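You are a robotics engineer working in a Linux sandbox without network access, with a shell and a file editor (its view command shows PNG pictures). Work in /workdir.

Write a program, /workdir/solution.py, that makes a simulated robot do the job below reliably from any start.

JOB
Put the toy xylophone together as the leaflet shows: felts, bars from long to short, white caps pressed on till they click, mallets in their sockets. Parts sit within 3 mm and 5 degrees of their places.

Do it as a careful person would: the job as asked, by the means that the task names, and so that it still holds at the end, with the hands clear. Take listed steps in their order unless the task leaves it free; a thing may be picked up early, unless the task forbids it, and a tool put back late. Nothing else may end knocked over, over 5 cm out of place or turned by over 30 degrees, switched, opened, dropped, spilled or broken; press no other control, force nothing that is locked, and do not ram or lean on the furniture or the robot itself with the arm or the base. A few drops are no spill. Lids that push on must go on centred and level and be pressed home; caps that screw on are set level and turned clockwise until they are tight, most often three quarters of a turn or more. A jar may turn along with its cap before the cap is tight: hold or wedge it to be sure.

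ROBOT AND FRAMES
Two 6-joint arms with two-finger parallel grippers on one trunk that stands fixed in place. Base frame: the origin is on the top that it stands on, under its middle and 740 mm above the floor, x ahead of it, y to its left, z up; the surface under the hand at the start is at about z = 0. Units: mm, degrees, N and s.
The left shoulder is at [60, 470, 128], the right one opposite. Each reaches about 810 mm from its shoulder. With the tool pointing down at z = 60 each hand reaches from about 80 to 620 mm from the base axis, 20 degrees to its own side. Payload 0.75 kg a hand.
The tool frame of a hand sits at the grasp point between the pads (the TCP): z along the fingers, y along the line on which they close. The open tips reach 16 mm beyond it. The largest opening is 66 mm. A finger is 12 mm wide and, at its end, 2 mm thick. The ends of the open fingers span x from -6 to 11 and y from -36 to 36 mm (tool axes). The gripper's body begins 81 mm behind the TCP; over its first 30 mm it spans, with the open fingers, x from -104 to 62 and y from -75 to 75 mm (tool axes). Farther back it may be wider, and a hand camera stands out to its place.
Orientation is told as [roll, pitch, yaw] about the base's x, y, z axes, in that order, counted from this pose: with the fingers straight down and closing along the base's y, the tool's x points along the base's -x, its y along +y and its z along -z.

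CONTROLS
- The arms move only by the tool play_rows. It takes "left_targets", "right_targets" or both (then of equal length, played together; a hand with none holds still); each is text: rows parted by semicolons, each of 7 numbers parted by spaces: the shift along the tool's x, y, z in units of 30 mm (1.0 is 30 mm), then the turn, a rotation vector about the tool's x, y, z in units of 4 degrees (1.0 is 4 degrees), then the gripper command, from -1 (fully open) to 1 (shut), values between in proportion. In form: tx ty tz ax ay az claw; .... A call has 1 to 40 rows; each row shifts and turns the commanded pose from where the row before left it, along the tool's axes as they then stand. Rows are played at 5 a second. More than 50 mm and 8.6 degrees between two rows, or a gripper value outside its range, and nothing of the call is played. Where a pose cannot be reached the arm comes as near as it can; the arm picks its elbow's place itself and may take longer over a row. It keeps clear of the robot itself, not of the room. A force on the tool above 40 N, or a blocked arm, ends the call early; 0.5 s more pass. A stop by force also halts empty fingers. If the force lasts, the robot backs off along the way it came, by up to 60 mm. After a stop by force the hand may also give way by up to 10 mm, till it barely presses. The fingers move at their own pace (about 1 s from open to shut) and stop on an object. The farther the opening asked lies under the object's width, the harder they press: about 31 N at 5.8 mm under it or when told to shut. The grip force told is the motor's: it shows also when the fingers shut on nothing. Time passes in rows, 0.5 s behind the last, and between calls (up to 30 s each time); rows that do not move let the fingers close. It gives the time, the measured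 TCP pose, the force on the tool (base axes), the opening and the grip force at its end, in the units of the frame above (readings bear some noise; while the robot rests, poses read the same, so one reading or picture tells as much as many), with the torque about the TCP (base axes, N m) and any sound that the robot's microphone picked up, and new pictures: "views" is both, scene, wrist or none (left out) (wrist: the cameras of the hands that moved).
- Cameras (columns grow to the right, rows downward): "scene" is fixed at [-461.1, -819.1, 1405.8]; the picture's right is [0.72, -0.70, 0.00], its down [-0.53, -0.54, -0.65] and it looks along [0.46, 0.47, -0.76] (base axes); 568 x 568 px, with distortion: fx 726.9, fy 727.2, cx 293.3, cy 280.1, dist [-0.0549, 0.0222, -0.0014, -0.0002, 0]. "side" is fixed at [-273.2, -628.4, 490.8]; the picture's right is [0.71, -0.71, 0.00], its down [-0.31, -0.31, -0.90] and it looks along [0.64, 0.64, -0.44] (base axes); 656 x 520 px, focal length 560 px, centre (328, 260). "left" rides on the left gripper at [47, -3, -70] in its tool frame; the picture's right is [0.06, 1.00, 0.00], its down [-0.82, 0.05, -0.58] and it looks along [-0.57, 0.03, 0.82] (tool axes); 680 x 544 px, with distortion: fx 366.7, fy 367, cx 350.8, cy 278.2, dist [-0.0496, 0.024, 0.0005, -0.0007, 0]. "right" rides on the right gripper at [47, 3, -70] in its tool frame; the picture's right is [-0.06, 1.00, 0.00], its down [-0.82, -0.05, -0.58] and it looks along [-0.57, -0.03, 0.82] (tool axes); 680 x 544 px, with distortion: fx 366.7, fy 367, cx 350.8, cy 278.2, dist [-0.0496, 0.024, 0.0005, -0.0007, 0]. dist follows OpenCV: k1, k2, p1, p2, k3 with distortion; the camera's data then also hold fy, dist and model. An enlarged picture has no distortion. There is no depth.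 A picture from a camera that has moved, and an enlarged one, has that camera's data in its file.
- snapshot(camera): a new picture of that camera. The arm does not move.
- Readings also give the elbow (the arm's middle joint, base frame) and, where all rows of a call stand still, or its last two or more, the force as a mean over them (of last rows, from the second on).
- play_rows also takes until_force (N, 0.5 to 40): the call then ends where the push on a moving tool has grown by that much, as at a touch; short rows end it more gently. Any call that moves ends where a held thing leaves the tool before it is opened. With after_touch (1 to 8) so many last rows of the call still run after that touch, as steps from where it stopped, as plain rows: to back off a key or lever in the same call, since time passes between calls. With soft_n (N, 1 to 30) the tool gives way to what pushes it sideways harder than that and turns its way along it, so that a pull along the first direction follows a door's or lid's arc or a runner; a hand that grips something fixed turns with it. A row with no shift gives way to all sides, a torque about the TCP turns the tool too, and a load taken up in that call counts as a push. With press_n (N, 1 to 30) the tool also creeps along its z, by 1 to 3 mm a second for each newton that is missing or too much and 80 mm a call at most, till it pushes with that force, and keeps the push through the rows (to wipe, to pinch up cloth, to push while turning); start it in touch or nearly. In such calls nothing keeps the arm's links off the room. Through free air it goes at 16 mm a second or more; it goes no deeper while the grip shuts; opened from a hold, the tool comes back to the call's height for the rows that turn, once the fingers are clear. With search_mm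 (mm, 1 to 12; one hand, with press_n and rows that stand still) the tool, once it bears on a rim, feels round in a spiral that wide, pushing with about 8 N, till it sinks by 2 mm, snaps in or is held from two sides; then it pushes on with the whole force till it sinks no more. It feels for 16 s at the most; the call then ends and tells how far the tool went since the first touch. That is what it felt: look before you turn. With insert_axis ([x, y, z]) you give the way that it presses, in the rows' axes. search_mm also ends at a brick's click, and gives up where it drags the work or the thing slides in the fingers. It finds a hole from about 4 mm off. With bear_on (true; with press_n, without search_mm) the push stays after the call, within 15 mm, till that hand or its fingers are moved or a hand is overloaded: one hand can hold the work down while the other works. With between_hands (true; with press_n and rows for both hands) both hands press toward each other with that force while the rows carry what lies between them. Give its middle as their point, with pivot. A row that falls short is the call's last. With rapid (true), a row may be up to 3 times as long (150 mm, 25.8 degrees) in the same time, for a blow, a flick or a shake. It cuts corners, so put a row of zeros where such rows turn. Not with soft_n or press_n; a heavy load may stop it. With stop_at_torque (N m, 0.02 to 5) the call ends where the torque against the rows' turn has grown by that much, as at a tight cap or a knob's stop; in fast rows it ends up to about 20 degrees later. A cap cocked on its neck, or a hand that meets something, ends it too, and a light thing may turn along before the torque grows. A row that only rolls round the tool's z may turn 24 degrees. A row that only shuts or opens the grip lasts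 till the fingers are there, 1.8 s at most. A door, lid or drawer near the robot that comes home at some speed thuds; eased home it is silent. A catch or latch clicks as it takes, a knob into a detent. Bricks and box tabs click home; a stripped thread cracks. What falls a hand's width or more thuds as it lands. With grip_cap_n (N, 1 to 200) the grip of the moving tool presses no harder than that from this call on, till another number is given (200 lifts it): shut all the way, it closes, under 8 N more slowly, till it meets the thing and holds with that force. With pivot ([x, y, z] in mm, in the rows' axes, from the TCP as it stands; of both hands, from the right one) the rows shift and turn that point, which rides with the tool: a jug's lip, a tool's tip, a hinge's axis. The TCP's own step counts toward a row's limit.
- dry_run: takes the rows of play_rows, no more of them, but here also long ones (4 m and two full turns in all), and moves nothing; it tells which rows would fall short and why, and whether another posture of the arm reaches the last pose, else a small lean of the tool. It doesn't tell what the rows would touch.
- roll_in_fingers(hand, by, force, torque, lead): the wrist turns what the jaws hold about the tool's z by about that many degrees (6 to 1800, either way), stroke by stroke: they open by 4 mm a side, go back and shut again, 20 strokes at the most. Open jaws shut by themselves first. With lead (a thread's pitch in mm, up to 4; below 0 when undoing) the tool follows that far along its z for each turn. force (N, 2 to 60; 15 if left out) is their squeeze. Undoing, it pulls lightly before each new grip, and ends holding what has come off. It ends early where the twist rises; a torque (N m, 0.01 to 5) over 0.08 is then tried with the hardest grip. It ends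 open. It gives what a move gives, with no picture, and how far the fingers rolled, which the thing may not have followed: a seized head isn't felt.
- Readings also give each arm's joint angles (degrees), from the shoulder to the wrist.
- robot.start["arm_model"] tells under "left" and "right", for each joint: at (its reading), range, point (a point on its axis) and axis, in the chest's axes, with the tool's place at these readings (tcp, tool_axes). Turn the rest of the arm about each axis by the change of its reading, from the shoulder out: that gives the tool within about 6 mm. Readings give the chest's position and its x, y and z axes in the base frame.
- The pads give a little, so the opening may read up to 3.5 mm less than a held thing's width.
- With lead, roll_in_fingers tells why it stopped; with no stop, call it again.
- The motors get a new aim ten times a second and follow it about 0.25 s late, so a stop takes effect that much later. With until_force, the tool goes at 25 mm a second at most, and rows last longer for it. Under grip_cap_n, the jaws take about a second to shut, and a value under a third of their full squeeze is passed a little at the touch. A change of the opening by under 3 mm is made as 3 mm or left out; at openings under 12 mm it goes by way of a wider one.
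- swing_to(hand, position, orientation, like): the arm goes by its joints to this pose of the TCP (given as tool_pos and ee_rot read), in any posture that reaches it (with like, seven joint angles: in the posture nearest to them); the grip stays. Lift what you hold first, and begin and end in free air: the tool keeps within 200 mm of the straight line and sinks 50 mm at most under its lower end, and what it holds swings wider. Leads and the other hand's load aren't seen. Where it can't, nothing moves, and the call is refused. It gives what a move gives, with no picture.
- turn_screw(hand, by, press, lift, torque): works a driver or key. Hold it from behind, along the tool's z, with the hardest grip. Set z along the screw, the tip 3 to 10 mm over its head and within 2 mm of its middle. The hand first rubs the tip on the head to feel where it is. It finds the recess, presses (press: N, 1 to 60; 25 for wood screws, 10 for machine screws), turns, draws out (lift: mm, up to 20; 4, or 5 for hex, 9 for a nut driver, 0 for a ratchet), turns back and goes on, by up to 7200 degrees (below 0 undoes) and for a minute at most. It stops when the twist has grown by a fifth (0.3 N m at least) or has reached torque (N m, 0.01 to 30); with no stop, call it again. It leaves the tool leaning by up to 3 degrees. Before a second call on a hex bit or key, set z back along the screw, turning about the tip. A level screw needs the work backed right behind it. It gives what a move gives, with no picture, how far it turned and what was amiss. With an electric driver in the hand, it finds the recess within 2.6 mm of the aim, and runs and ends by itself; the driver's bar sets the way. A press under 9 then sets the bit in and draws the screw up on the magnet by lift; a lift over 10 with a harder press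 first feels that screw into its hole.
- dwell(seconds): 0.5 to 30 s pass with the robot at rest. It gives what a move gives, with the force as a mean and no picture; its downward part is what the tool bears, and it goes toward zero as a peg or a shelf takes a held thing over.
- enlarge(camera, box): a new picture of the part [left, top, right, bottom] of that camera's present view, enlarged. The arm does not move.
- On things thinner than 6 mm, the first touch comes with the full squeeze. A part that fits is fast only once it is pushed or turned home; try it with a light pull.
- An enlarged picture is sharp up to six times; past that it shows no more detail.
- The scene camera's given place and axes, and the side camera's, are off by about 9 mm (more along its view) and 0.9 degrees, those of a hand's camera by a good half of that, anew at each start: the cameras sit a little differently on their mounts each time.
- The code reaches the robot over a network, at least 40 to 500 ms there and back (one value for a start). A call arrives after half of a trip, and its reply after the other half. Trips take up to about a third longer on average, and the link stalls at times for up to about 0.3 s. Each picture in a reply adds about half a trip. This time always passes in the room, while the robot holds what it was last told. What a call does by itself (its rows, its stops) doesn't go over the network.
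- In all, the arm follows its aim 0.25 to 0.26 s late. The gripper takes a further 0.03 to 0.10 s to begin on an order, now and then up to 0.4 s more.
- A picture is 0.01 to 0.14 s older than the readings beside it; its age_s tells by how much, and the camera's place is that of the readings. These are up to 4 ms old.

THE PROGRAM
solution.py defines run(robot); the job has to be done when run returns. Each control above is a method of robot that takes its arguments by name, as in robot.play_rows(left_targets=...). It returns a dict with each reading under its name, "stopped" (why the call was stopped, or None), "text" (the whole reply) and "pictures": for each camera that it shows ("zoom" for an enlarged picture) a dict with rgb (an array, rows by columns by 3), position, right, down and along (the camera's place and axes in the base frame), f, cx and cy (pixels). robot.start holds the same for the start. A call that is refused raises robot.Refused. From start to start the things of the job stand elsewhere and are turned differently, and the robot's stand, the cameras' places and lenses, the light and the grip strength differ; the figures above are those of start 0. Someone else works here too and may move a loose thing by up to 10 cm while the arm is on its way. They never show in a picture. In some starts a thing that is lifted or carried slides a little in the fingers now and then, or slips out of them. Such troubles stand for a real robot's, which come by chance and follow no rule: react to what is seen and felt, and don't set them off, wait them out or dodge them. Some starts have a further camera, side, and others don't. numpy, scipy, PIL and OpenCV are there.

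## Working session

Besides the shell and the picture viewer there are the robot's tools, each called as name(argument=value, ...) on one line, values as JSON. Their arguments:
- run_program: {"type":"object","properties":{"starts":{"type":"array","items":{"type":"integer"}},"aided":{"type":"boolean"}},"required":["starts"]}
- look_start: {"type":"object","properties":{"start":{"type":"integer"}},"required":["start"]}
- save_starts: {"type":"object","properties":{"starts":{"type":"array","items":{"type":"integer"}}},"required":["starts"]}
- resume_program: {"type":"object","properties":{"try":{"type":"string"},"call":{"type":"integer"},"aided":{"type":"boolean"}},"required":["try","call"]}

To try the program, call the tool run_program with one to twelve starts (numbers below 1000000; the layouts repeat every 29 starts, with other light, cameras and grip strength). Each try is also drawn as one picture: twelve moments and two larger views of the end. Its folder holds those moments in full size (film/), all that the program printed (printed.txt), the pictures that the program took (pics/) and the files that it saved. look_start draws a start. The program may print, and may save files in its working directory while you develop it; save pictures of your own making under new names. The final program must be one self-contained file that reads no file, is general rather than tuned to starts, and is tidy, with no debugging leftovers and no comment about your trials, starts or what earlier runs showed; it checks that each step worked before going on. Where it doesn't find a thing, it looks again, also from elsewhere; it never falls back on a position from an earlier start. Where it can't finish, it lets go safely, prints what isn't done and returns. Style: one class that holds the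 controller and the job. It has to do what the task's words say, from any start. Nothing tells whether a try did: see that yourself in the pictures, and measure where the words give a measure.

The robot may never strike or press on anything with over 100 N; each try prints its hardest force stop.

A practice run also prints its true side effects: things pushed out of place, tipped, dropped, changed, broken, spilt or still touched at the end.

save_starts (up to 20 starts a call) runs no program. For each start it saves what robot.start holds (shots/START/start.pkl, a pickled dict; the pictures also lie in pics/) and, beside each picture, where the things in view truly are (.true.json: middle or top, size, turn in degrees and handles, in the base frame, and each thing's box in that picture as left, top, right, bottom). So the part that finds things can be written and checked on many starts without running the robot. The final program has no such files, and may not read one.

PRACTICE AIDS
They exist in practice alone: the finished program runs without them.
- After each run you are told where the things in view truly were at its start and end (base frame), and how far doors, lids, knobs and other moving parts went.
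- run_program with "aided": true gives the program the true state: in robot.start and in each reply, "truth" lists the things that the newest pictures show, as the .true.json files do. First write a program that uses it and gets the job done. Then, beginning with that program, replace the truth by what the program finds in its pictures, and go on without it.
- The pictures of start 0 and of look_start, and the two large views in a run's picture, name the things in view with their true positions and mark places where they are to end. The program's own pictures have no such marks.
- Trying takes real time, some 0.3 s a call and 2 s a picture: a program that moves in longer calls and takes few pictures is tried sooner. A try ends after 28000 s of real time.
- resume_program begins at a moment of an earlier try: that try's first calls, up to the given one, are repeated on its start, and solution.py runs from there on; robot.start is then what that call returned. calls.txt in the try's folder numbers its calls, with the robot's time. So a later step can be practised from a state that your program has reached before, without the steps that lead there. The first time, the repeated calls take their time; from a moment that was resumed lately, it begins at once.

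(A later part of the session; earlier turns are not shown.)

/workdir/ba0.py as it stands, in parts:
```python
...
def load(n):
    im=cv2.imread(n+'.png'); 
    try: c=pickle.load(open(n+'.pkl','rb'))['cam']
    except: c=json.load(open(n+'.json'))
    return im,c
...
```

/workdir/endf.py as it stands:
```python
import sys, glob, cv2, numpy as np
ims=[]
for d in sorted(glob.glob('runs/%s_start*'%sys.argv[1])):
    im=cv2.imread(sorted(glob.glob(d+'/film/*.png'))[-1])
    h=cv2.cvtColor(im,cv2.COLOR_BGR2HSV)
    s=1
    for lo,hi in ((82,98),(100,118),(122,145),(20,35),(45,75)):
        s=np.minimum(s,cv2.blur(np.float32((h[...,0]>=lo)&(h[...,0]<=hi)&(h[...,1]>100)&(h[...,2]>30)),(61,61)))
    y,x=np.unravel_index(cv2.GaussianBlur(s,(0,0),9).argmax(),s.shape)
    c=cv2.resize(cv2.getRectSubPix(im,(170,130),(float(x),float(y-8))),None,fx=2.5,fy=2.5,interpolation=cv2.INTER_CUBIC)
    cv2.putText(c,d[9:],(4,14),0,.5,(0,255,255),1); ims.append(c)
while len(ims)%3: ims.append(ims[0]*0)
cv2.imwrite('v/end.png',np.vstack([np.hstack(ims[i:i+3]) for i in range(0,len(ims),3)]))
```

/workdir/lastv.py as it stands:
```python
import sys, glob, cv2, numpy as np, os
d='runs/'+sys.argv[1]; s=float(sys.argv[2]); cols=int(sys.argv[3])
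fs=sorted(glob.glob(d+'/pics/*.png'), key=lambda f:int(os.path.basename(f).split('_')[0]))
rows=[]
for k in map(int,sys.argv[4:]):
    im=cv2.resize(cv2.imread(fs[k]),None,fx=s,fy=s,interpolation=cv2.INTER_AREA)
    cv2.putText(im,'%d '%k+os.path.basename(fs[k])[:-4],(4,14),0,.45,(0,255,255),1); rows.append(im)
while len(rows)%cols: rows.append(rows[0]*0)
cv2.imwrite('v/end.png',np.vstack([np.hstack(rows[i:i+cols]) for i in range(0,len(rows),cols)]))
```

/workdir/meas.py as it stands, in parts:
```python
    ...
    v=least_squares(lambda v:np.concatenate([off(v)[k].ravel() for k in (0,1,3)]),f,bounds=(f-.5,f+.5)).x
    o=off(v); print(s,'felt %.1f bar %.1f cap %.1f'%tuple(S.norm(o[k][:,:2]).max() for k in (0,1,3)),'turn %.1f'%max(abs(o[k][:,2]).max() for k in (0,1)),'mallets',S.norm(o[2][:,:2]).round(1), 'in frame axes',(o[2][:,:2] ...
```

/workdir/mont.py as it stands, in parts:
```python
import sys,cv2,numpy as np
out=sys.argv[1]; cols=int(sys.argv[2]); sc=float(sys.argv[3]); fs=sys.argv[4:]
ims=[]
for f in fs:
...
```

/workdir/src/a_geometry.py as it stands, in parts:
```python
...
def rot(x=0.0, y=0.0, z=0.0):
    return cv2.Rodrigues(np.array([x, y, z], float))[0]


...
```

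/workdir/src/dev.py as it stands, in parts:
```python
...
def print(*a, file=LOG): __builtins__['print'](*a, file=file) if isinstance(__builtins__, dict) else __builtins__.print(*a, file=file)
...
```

View /workdir/v/end.png

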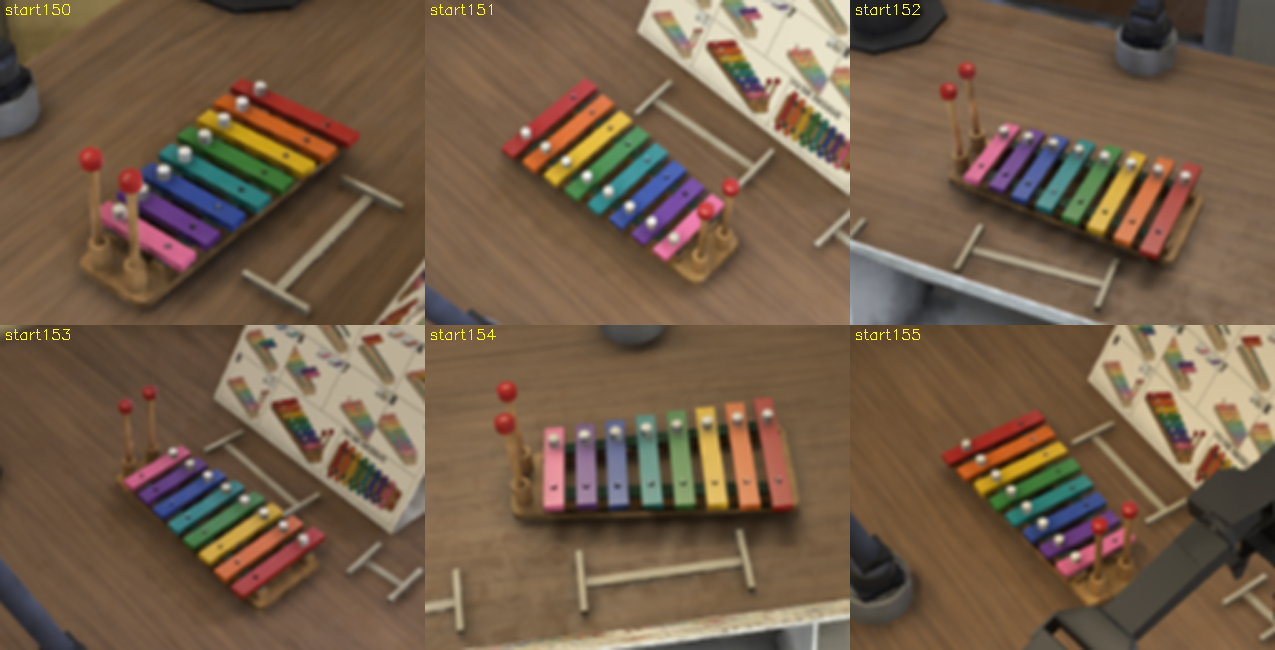

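```bash
cd /workdir && python - <<'E'
s=open('meas.py').read(); a=s.index('D = {'); b=s.index('seats=')
s=s[:a]+"import sys\nD=dict(l.strip().split(':') for l in sys.stdin if l.strip())\n"+s[b:].replace(", 'in frame axes',(o[2][:,:2]@S.rot(z=v[2]*S.DEG)[:2,:2]).round(1).tolist()","")
open('meas2.py','w').write(s)
E
python meas2.py <<'E'
150:311 31 -92|272 47 -90 353 44 -96|318 179 178 316 140 -3 314 103 178 312 65 178 311 27 177 309 -12 178 308 -50 -3 307 -88 -2|280 -127 329 -128|273 -48 273 -86 271 66
151:324 55 -88|283 67 -84 364 70 -91|319 202 -178 320 164 2 321 126 -179 322 89 -178 324 50 2 325 12 -178 325 -25 -178 327 -63 -178|306 -105 353 -103|281 87 291 -27 274 163
152:342 13 -92|302 28 -88 384 26 -95|347 159 178 345 122 178 344 83 -1 342 47 -2 341 7 -2 342 -31 178 339 -68 178 339 -106 -2|314 -145 361 -147|299 123 302 9 303 -29
153:340 120 93|301 104 -90 381 109 -84|348 -26 -177 345 12 -177 343 50 -177 342 87 3 340 125 3 338 163 3 335 201 -178 334 239 3|308 278 355 280|375 165 367 241 388 52
154:295 -5 -93|255 12 -90 337 6 -97|304 141 177 301 104 176 299 66 -3 296 29 -4 294 -10 177 292 -49 -3 289 -86 -3 287 -124 -3|262 -163 310 -166|256 68 255 -8 255 -84
155:280 -12 -90|240 2 -87 320 2 -93|281 134 0 280 97 -180 280 59 180 280 21 0 280 -17 0 280 -55 -180 280 -93 -1 281 -131 0|255 -171 304 -171|238 21 232 135 245 -93
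E
cat > trv.py <<'E'
import sys, glob, cv2, numpy as np, os, re
rows=[]
for r in sys.argv[1:]:
    d='runs/'+r; c=''.join({'snapshot':'S','play_rows':'p','swing_to':'w'}.get(l.split()[3],'?') for l in open(d+'/calls.txt') if l[0].isdigit() and len(l.split())>3)
    fs=sorted(glob.glob(d+'/pics/*.png'), key=lambda f:int(os.path.basename(f).split('_')[0]))[-c.count('S'):]
    for m in re.finditer('Spw{1,2}p',c):
        k=c[:m.start()].count('S')
        for j in (k-1,k,k+1,k+2,k+5):
            im=cv2.resize(cv2.imread(fs[min(j,len(fs)-1)]),None,fx=.38,fy=.38,interpolation=cv2.INTER_AREA)
            cv2.putText(im,r[9:]+' %+d '%(j-k)+os.path.basename(fs[min(j,len(fs)-1)])[:-4],(4,14),0,.45,(0,255,255),1); rows.append(im)
cv2.imwrite('v/m.png',np.vstack([np.hstack(rows[i:i+5]) for i in range(0,len(rows),5)]))
E
python trv.py 049_start151 049_start152 049_start155
```

```text
150 felt 0.7 bar 0.9 cap 0.4 turn 0.8 mallets [0.9 0.6]
151 felt 1.0 bar 1.3 cap 0.3 turn 0.9 mallets [1.5 0.4]
152 felt 1.3 bar 1.6 cap 0.5 turn 0.7 mallets [0.9 0.2]
153 felt 0.7 bar 0.9 cap 0.7 turn 1.0 mallets [0.2 0.9]
154 felt 1.2 bar 1.4 cap 0.7 turn 0.5 mallets [1.2 1.3]
155 felt 0.6 bar 1.2 cap 0.6 turn 1.0 mallets [1.1 0.1]
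```

View /workdir/v/m.png

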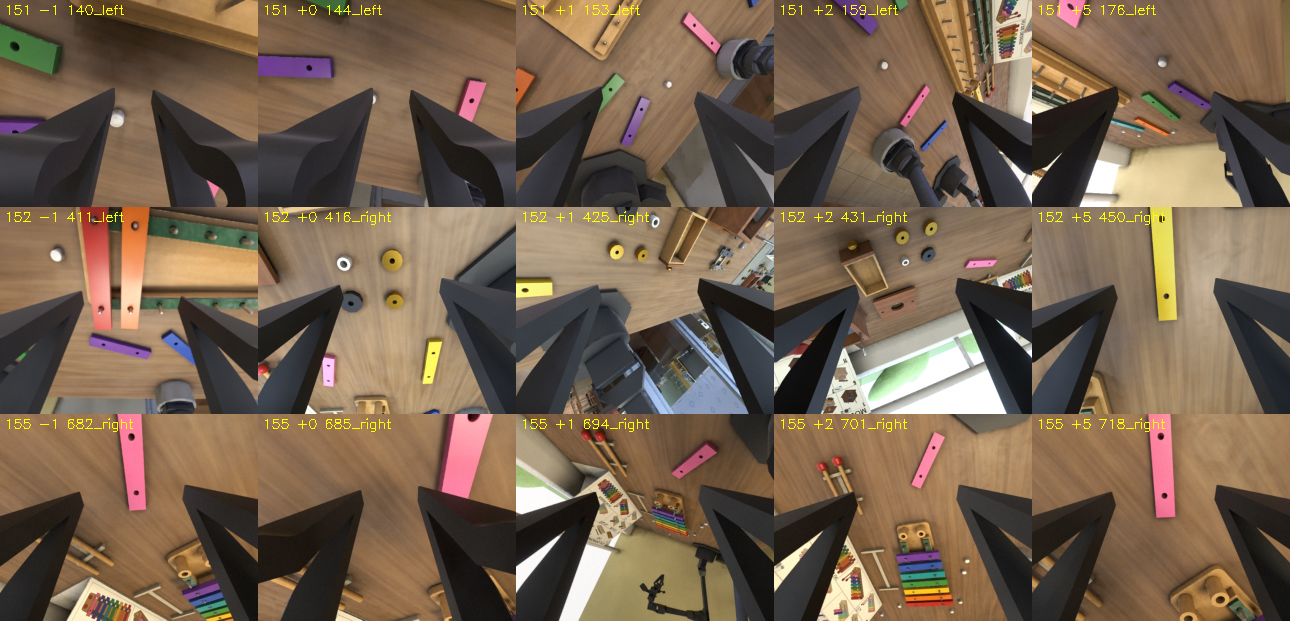

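run_program(starts=[156,157,158,159,160,161])

```text
start 156: the program ran to its end; ended at 1103 s after 1104 calls; force stops 0; side effects: none; picture: runs/050_start156/film.png
truly, at the start (base frame, mm): xylophone frame middle [322.0, 48.0, 28.0], turned -90.0 degrees; felt strip middle [449.0, 72.0, 13.0], turned -97.0 degrees; felt strip middle [496.0, 66.0, 13.0], turned -97.0 degrees; red xylophone bar middle [317.0, -234.0, 5.0], turned -75.0 degrees; orange xylophone bar middle [380.0, 308.0, 5.0], turned -24.0 degrees; yellow xylophone bar middle [635.0, -289.0, 5.0], turned -120.0 degrees; green xylophone bar middle [210.0, 356.0, 5.0], turned -20.0 degrees; teal xylophone bar middle [565.0, 414.0, 5.0], turned -93.0 degrees; blue xylophone bar middle [239.0, -248.0, 5.0], turned 101.0 degrees; purple xylophone bar middle [156.0, 265.0, 5.0], turned -17.0 degrees; pink xylophone bar middle [477.0, -372.0, 5.0], turned 175.0 degrees; wooden mallet middle [445.0, -231.0, 15.0], turned 171.0 degrees; wooden mallet middle [488.0, -237.0, 15.0], turned -9.0 degrees; pin cap middle [348.0, 445.0, 7.0], turned -25.0 degrees; pin cap middle [456.0, 415.0, 7.0], turned 137.0 degrees; pin cap middle [701.0, 327.0, 7.0], turned 148.0 degrees
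truly, at the end (base frame, mm): xylophone frame middle [322.0, 48.0, 28.0], turned -90.0 degrees; felt strip middle [283.0, 61.0, 33.0], turned -86.0 degrees; felt strip middle [363.0, 62.0, 33.0], turned -93.0 degrees; red xylophone bar middle [322.0, 194.0, 40.0], turned 0.0 degrees; orange xylophone bar middle [322.0, 157.0, 40.0], turned 0.0 degrees; yellow xylophone bar middle [322.0, 118.0, 40.0], turned 0.0 degrees; green xylophone bar middle [322.0, 81.0, 40.0], turned -180.0 degrees; teal xylophone bar middle [322.0, 43.0, 40.0], turned 0.0 degrees; blue xylophone bar middle [322.0, 5.0, 40.0], turned 1.0 degrees; purple xylophone bar middle [322.0, -33.0, 40.0], turned -180.0 degrees; pink xylophone bar middle [322.0, -71.0, 40.0], turned 1.0 degrees; wooden mallet middle [299.0, -111.0, 89.0], turned 81.0 degrees; wooden mallet middle [348.0, -111.0, 89.0], turned 114.0 degrees; pin cap middle [273.0, 195.0, 53.0], turned 35.0 degrees; pin cap middle [278.0, 119.0, 53.0], turned 150.0 degrees; pin cap middle [285.0, 5.0, 53.0], turned 88.0 degrees
red bar: it is not where it was
The xylophone is put together.

start 157: the program ran to its end; ended at 1079 s after 1125 calls; force stops 0; side effects: none; picture: runs/050_start157/film.png
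truly, at the start (base frame, mm): xylophone frame middle [312.0, 40.0, 28.0], turned -79.0 degrees; felt strip middle [455.0, 51.0, 13.0], turned -93.0 degrees; felt strip middle [503.0, 48.0, 13.0], turned -93.0 degrees; red xylophone bar middle [72.0, -145.0, 5.0], turned 70.0 degrees; orange xylophone bar middle [329.0, 339.0, 5.0], turned -65.0 degrees; yellow xylophone bar middle [412.0, -245.0, 5.0], turned -91.0 degrees; green xylophone bar middle [108.0, 245.0, 5.0], turned 27.0 degrees; teal xylophone bar middle [591.0, 453.0, 5.0], turned 140.0 degrees; blue xylophone bar middle [165.0, -311.0, 5.0], turned -21.0 degrees; purple xylophone bar middle [355.0, 489.0, 5.0], turned -148.0 degrees; pink xylophone bar middle [250.0, -226.0, 5.0], turned -7.0 degrees; wooden mallet middle [462.0, -244.0, 15.0], turned -176.0 degrees; wooden mallet middle [507.0, -241.0, 15.0], turned 4.0 degrees; pin cap middle [74.0, 341.0, 7.0], turned -147.0 degrees; pin cap middle [642.0, 274.0, 7.0], turned -63.0 degrees; pin cap middle [459.0, 371.0, 7.0], turned 55.0 degrees
truly, at the end (base frame, mm): xylophone frame middle [311.0, 41.0, 28.0], turned -80.0 degrees; felt strip middle [270.0, 48.0, 33.0], turned -76.0 degrees; felt strip middle [350.0, 61.0, 33.0], turned -83.0 degrees; red xylophone bar middle [284.0, 186.0, 40.0], turned 10.0 degrees; orange xylophone bar middle [292.0, 148.0, 40.0], turned -170.0 degrees; yellow xylophone bar middle [299.0, 111.0, 40.0], turned 10.0 degrees; green xylophone bar middle [304.0, 73.0, 40.0], turned 10.0 degrees; teal xylophone bar middle [312.0, 36.0, 40.0], turned -170.0 degrees; blue xylophone bar middle [319.0, 0.0, 40.0], turned -169.0 degrees; purple xylophone bar middle [326.0, -38.0, 40.0], turned -169.0 degrees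; pink xylophone bar middle [333.0, -76.0, 40.0], turned -169.0 degrees; wooden mallet middle [316.0, -119.0, 89.0], turned 76.0 degrees; wooden mallet middle [363.0, -111.0, 89.0], turned 125.0 degrees; pin cap middle [273.0, 29.0, 53.0], turned -28.0 degrees; pin cap middle [291.0, -45.0, 53.0], turned -92.0 degrees; pin cap middle [256.0, 103.0, 53.0], turned -51.0 degrees
The xylophone is put together.

start 158: the program ran to its end; ended at 2712 s after 2293 calls; force stops 0; side effects: none; picture: runs/050_start158/film.png
truly, at the start (base frame, mm): xylophone frame middle [313.0, 32.0, 28.0], turned -94.0 degrees; felt strip middle [456.0, 40.0, 13.0], turned -90.0 degrees; felt strip middle [504.0, 40.0, 13.0], turned -90.0 degrees; red xylophone bar middle [308.0, -285.0, 5.0], turned -81.0 degrees; orange xylophone bar middle [337.0, 388.0, 5.0], turned -81.0 degrees; yellow xylophone bar middle [94.0, -215.0, 5.0], turned 52.0 degrees; green xylophone bar middle [218.0, 365.0, 5.0], turned -177.0 degrees; teal xylophone bar middle [571.0, 348.0, 5.0], turned 76.0 degrees; blue xylophone bar middle [224.0, -283.0, 5.0], turned -95.0 degrees; purple xylophone bar middle [149.0, -30.0, 5.0], turned 82.0 degrees; pink xylophone bar middle [391.0, -313.0, 5.0], turned 118.0 degrees; wooden mallet middle [490.0, -272.0, 15.0], turned 162.0 degrees; wooden mallet middle [532.0, -286.0, 15.0], turned -18.0 degrees; pin cap middle [323.0, 498.0, 7.0], turned 122.0 degrees; pin cap middle [435.0, 262.0, 7.0], turned 16.0 degrees; pin cap middle [247.0, 270.0, 7.0], turned 115.0 degrees
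truly, at the end (base frame, mm): xylophone frame middle [325.0, 35.0, 28.0], turned -98.0 degrees; felt strip middle [286.0, 56.0, 32.0], turned -95.0 degrees; felt strip middle [367.0, 44.0, 32.0], turned -101.0 degrees; red xylophone bar middle [353.0, 164.0, 45.0], turned -8.0 degrees; orange xylophone bar middle [340.0, 143.0, 40.0], turned 171.0 degrees; yellow xylophone bar middle [335.0, 106.0, 40.0], turned 172.0 degrees; green xylophone bar middle [330.0, 68.0, 40.0], turned -8.0 degrees; teal xylophone bar middle [325.0, 31.0, 40.0], turned 172.0 degrees; blue xylophone bar middle [319.0, -7.0, 40.0], turned -8.0 degrees; purple xylophone bar middle [314.0, -45.0, 40.0], turned -8.0 degrees; pink xylophone bar middle [308.0, -82.0, 40.0], turned -9.0 degrees; wooden mallet middle [490.0, -272.0, 15.0], turned 162.0 degrees; wooden mallet middle [532.0, -286.0, 15.0], turned -18.0 degrees; pin cap middle [299.0, 188.0, 53.0], turned 159.0 degrees; pin cap middle [435.0, 262.0, 7.0], turned 16.0 degrees; pin cap middle [247.0, 270.0, 7.0], turned 115.0 degrees
yellow bar: the fingers do not get down to it
yellow bar: it is not where it was
cap 2: it is not seen in its place
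cap 2: it is not where it was
cap 2: it is not where it was
cap 2: the cap 2 is nowhere to be seen
cap 2: the cap 2 is nowhere to be seen
cap 2: the cap 2 is nowhere to be seen
cap 2: the cap 2 is nowhere to be seen
cap 2: the cap 2 is nowhere to be seen
Not done: cap 2, cap 3, cap 4, cap 5, cap 6, cap 7, cap 8, mallet 1, mallet 2

start 159: the program ran to its end; ended at 1028 s after 1078 calls; force stops 0; side effects: none; picture: runs/050_start159/film.png
truly, at the start (base frame, mm): xylophone frame middle [280.0, -12.0, 28.0], turned -90.0 degrees; felt strip middle [412.0, 10.0, 13.0], turned -87.0 degrees; felt strip middle [459.0, 12.0, 13.0], turned -87.0 degrees; red xylophone bar middle [269.0, -355.0, 5.0], turned -93.0 degrees; orange xylophone bar middle [319.0, 287.0, 5.0], turned -82.0 degrees; yellow xylophone bar middle [172.0, -337.0, 5.0], turned -88.0 degrees; green xylophone bar middle [27.0, 328.0, 5.0], turned 22.0 degrees; teal xylophone bar middle [278.0, 452.0, 5.0], turned -15.0 degrees; blue xylophone bar middle [52.0, -146.0, 5.0], turned -12.0 degrees; purple xylophone bar middle [166.0, 24.0, 5.0], turned -98.0 degrees; pink xylophone bar middle [332.0, -409.0, 5.0], turned -72.0 degrees; wooden mallet middle [420.0, -291.0, 15.0], turned -177.0 degrees; wooden mallet middle [465.0, -288.0, 15.0], turned 3.0 degrees; pin cap middle [457.0, 321.0, 7.0], turned -101.0 degrees; pin cap middle [391.0, 381.0, 7.0], turned -75.0 degrees; pin cap middle [257.0, 316.0, 7.0], turned 24.0 degrees
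truly, at the end (base frame, mm): xylophone frame middle [280.0, -13.0, 28.0], turned -90.0 degrees; felt strip middle [240.0, 2.0, 33.0], turned -87.0 degrees; felt strip middle [320.0, 1.0, 33.0], turned -93.0 degrees; red xylophone bar middle [280.0, 134.0, 40.0], turned 180.0 degrees; orange xylophone bar middle [281.0, 97.0, 40.0], turned -180.0 degrees; yellow xylophone bar middle [281.0, 59.0, 40.0], turned 0.0 degrees; green xylophone bar middle [279.0, 21.0, 40.0], turned -1.0 degrees; teal xylophone bar middle [280.0, -18.0, 40.0], turned -180.0 degrees; blue xylophone bar middle [280.0, -56.0, 40.0], turned 0.0 degrees; purple xylophone bar middle [281.0, -94.0, 40.0], turned 180.0 degrees; pink xylophone bar middle [280.0, -131.0, 40.0], turned 0.0 degrees; wooden mallet middle [256.0, -172.0, 89.0], turned 96.0 degrees; wooden mallet middle [303.0, -172.0, 89.0], turned 146.0 degrees; pin cap middle [238.0, 20.0, 53.0], turned 165.0 degrees; pin cap middle [232.0, 134.0, 53.0], turned 135.0 degrees; pin cap middle [241.0, -18.0, 53.0], turned 120.0 degrees
The xylophone is put together.

start 160: the program ran to its end; ended at 1130 s after 1155 calls; force stops 0; side effects: none; picture: runs/050_start160/film.png
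truly, at the start (base frame, mm): xylophone frame middle [342.0, 118.0, 28.0], turned -91.0 degrees; felt strip middle [444.0, 114.0, 13.0], turned -93.0 degrees; felt strip middle [492.0, 112.0, 13.0], turned -93.0 degrees; red xylophone bar middle [263.0, -173.0, 5.0], turned -75.0 degrees; orange xylophone bar middle [451.0, 469.0, 5.0], turned 155.0 degrees; yellow xylophone bar middle [410.0, -153.0, 5.0], turned -86.0 degrees; green xylophone bar middle [230.0, 524.0, 5.0], turned 161.0 degrees; teal xylophone bar middle [506.0, 614.0, 5.0], turned -135.0 degrees; blue xylophone bar middle [145.0, -138.0, 5.0], turned 64.0 degrees; purple xylophone bar middle [183.0, 270.0, 5.0], turned 96.0 degrees; pink xylophone bar middle [357.0, -206.0, 5.0], turned -95.0 degrees; wooden mallet middle [475.0, -192.0, 15.0], turned -168.0 degrees; wooden mallet middle [519.0, -182.0, 15.0], turned 12.0 degrees; pin cap middle [602.0, 568.0, 7.0], turned 111.0 degrees; pin cap middle [455.0, 354.0, 7.0], turned -149.0 degrees; pin cap middle [590.0, 510.0, 7.0], turned -164.0 degrees
truly, at the end (base frame, mm): xylophone frame middle [341.0, 117.0, 28.0], turned -91.0 degrees; felt strip middle [301.0, 131.0, 33.0], turned 93.0 degrees; felt strip middle [382.0, 129.0, 33.0], turned -94.0 degrees; red xylophone bar middle [343.0, 263.0, 40.0], turned 179.0 degrees; orange xylophone bar middle [343.0, 226.0, 40.0], turned -1.0 degrees; yellow xylophone bar middle [342.0, 188.0, 40.0], turned 179.0 degrees; green xylophone bar middle [342.0, 150.0, 40.0], turned -1.0 degrees; teal xylophone bar middle [342.0, 112.0, 40.0], turned 179.0 degrees; blue xylophone bar middle [341.0, 75.0, 40.0], turned 179.0 degrees; purple xylophone bar middle [340.0, 35.0, 40.0], turned 0.0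 degrees; pink xylophone bar middle [340.0, -2.0, 40.0], turned 179.0 degrees; wooden mallet middle [316.0, -42.0, 89.0], turned 93.0 degrees; wooden mallet middle [364.0, -42.0, 89.0], turned 112.0 degrees; pin cap middle [295.0, 264.0, 53.0], turned -134.0 degrees; pin cap middle [303.0, 74.0, 53.0], turned -168.0 degrees; pin cap middle [297.0, 226.0, 53.0], turned -5.0 degrees
The xylophone is put together.

start 161: the program ran to its end; ended at 1375 s after 1176 calls; force stops 0; side effects: none; picture: runs/050_start161/film.png
truly, at the start (base frame, mm): xylophone frame middle [330.0, 138.0, 28.0], turned -90.0 degrees; felt strip middle [456.0, 140.0, 13.0], turned -90.0 degrees; felt strip middle [504.0, 140.0, 13.0], turned -90.0 degrees; red xylophone bar middle [118.0, 72.0, 5.0], turned 177.0 degrees; orange xylophone bar middle [381.0, 419.0, 5.0], turned -88.0 degrees; yellow xylophone bar middle [406.0, -144.0, 5.0], turned -91.0 degrees; green xylophone bar middle [210.0, 494.0, 5.0], turned -45.0 degrees; teal xylophone bar middle [399.0, 602.0, 5.0], turned -81.0 degrees; blue xylophone bar middle [102.0, -93.0, 5.0], turned -24.0 degrees; purple xylophone bar middle [122.0, 175.0, 5.0], turned -6.0 degrees; pink xylophone bar middle [284.0, -137.0, 5.0], turned -99.0 degrees; wooden mallet middle [467.0, -154.0, 15.0], turned 175.0 degrees; wooden mallet middle [511.0, -157.0, 15.0], turned -5.0 degrees; pin cap middle [559.0, 397.0, 7.0], turned 75.0 degrees; pin cap middle [436.0, 363.0, 7.0], turned -46.0 degrees; pin cap middle [426.0, 312.0, 7.0], turned -3.0 degrees
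truly, at the end (base frame, mm): xylophone frame middle [330.0, 138.0, 28.0], turned -90.0 degrees; felt strip middle [290.0, 152.0, 33.0], turned 94.0 degrees; felt strip middle [372.0, 152.0, 33.0], turned -93.0 degrees; red xylophone bar middle [331.0, 285.0, 40.0], turned -180.0 degrees; orange xylophone bar middle [330.0, 246.0, 40.0], turned 0.0 degrees; yellow xylophone bar middle [330.0, 208.0, 40.0], turned 0.0 degrees; green xylophone bar middle [330.0, 171.0, 40.0], turned 180.0 degrees; teal xylophone bar middle [330.0, 133.0, 40.0], turned -180.0 degrees; blue xylophone bar middle [330.0, 95.0, 40.0], turned -1.0 degrees; purple xylophone bar middle [330.0, 57.0, 40.0], turned 180.0 degrees; pink xylophone bar middle [330.0, 18.0, 40.0], turned -180.0 degrees; wooden mallet middle [305.0, -22.0, 89.0], turned 95.0 degrees; wooden mallet middle [354.0, -21.0, 89.0], turned 112.0 degrees; pin cap middle [286.0, 209.0, 53.0], turned -46.0 degrees; pin cap middle [289.0, 171.0, 53.0], turned -95.0 degrees; pin cap middle [295.0, 57.0, 53.0], turned 131.0 degrees
cap 8: it is not where it was
The xylophone is put together.
```

```bash
cd /workdir && n=$(ls runs | tail -1 | cut -c1-3) && echo $n && python endf.py $n
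```

```text
050
```

View /workdir/v/end.png

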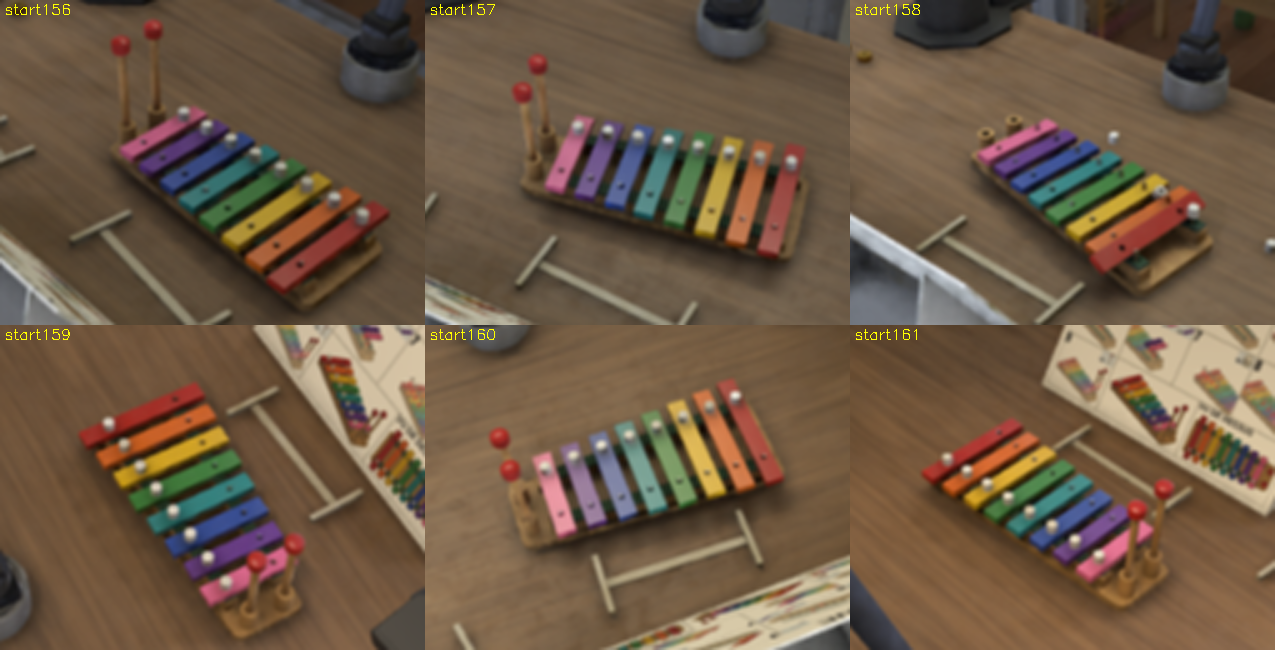

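```bash
cd /workdir && cp solution.py solution_050.py && python meas2.py <<'E'
156:322 48 -90|283 61 -86 363 62 -93|322 194 0 322 157 0 322 118 0 322 81 -180 322 43 0 322 5 1 322 -33 -180 322 -71 1|299 -111 348 -111|273 195 278 119 285 5
157:311 41 -80|270 48 -76 350 61 -83|284 186 10 292 148 -170 299 111 10 304 73 10 312 36 -170 319 0 -169 326 -38 -169 333 -76 -169|316 -119 363 -111|273 29 291 -45 256 103
159:280 -13 -90|240 2 -87 320 1 -93|280 134 180 281 97 -180 281 59 0 279 21 -1 280 -18 -180 280 -56 0 281 -94 180 280 -131 0|256 -172 303 -172|238 20 232 134 241 -18
160:341 117 -91|301 131 93 382 129 -94|343 263 179 343 226 -1 342 188 179 342 150 -1 342 112 179 341 75 179 340 35 0 340 -2 179|316 -42 364 -42|295 264 303 74 297 226
161:330 138 -90|290 152 94 372 152 -93|331 285 -180 330 246 0 330 208 0 330 171 180 330 133 -180 330 95 -1 330 57 180 330 18 -180|305 -22 354 -21|286 209 289 171 295 57
E
python lastv.py 050_start158 0.31 6 $(seq 42 65)
```

```text
156 felt 1.5 bar 0.8 cap 0.8 turn 0.8 mallets [0.5 1.4]
157 felt 1.8 bar 1.5 cap 0.5 turn 0.6 mallets [0.7 0.6]
159 felt 0.7 bar 1.3 cap 0.7 turn 1.0 mallets [0.4 1.1]
160 felt 1.1 bar 1.4 cap 0.6 turn 0.7 mallets [0.7 1. ]
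161 felt 1.3 bar 0.8 cap 0.7 turn 0.9 mallets [1.3 0.3]
```

View /workdir/v/end.png

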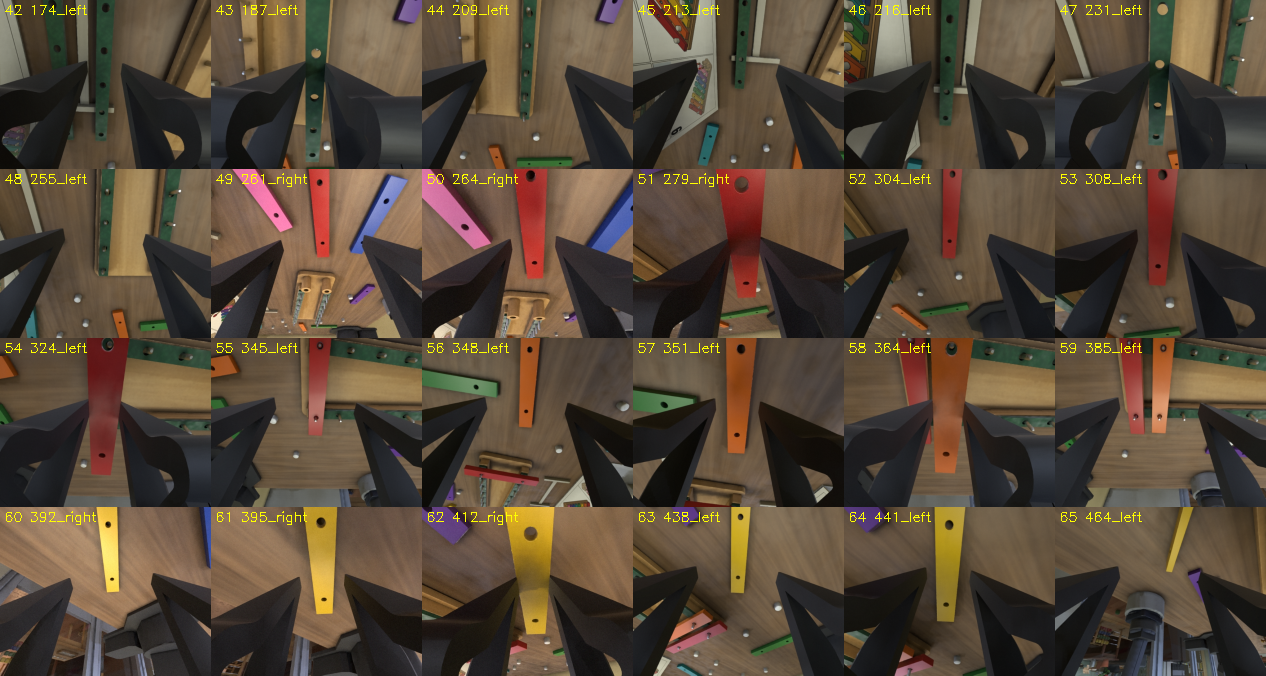

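```bash
cd /workdir && python lastv.py 050_start158 0.46 4 62 63 64 65 66 67 68 72 && sed -n '412,448p' runs/050_start158/calls.txt | awk '{printf "%s:%s%s ",$1,$2,substr($4,1,2)}'; python - <<'E'
import json,numpy as np
for n in ('412_right','438_left','441_left','464_left'):
    c=json.load(open('/workdir/runs/050_start158/pics/%s.json'%n)); print('\n',n,{k:np.round(c[k],2).tolist() for k in ('position','right','down','along') if k in c} or list(c),end='')
E
ls runs/050_start158/film
```

```text
412:430.1sw 413:430.9sw 414:431.7sw 415:432.5sw 416:433.9pl 417:434.8sw 418:435.7sw 419:437.3pl 420:439.4sw 421:441.1sw 422:442.7sw 423:442.8sn 424:444.4pl 425:445.3sw 426:446.2sw 427:447.4pl 428:449.6sw 429:451.4sw 430:453.2sw 431:453.3sn 432:454.5sw 433:456.1sw 434:457.8sw 435:458.7sw 436:458.8sn 437:460.2sw 438:461.4sw 439:462.7sw 440:463.9sw 441:464.0sn 442:465.4sw 443:466.6sw 444:467.8sw 445:467.8sn 446:471.2sw 447:472.4sw 448:474.3pl 
 412_right {'position': [80.9, 57.9, 119.9], 'right': [-0.7, 0.72, 0.02], 'down': [0.5, 0.46, 0.73], 'along': [0.52, 0.52, -0.68]}
 438_left {'position': [100.3, 60.3, 181.9], 'right': [-0.77, 0.64, -0.03], 'down': [0.49, 0.62, 0.61], 'along': [0.41, 0.46, -0.79]}
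 441_left {'position': [99.8, 59.3, 116.7], 'right': [-0.77, 0.64, -0.02], 'down': [0.5, 0.62, 0.61], 'along': [0.4, 0.46, -0.79]}
 464_left {'position': [208.9, 183.4, 160.6], 'right': [0.76, -0.65, -0.01], 'down': [-0.39, -0.47, 0.79], 'along': [-0.51, -0.6, -0.61]}00_0s.png
01_77s.png
02_130s.png
03_268s.png
04_509s.png
05_697s.png
06_952s.png
07_1173s.png
08_1603s.png
09_2187s.png
10_2427s.png
11_2712s.png
```

View /workdir/v/end.png

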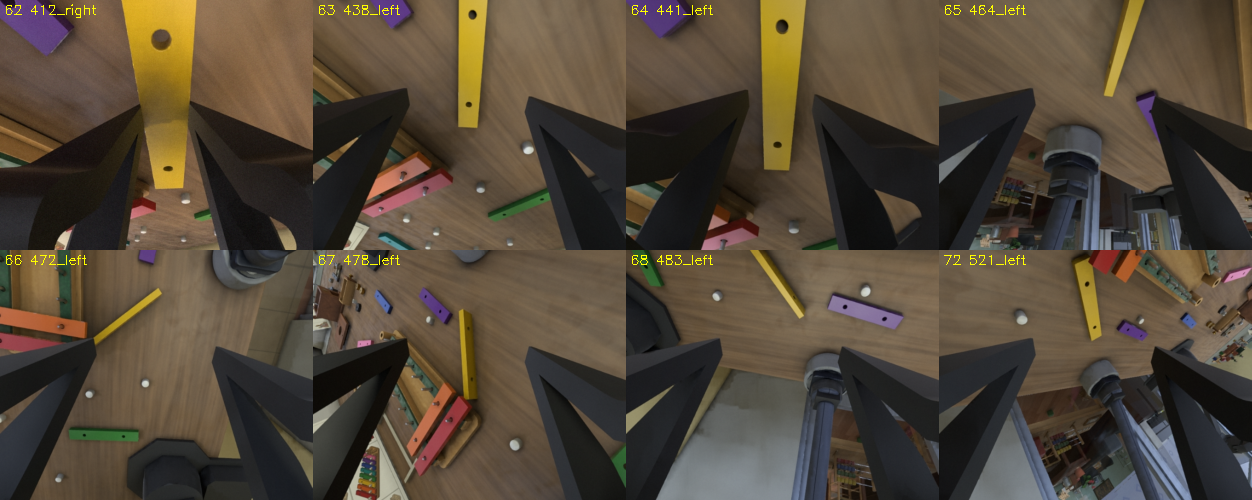

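```bash
cd /workdir && python lastv.py 050_start158 0.38 5 73 74 75 76 77; ls runs/039_start135/p0*.png | wc -l
```

```text
99
```

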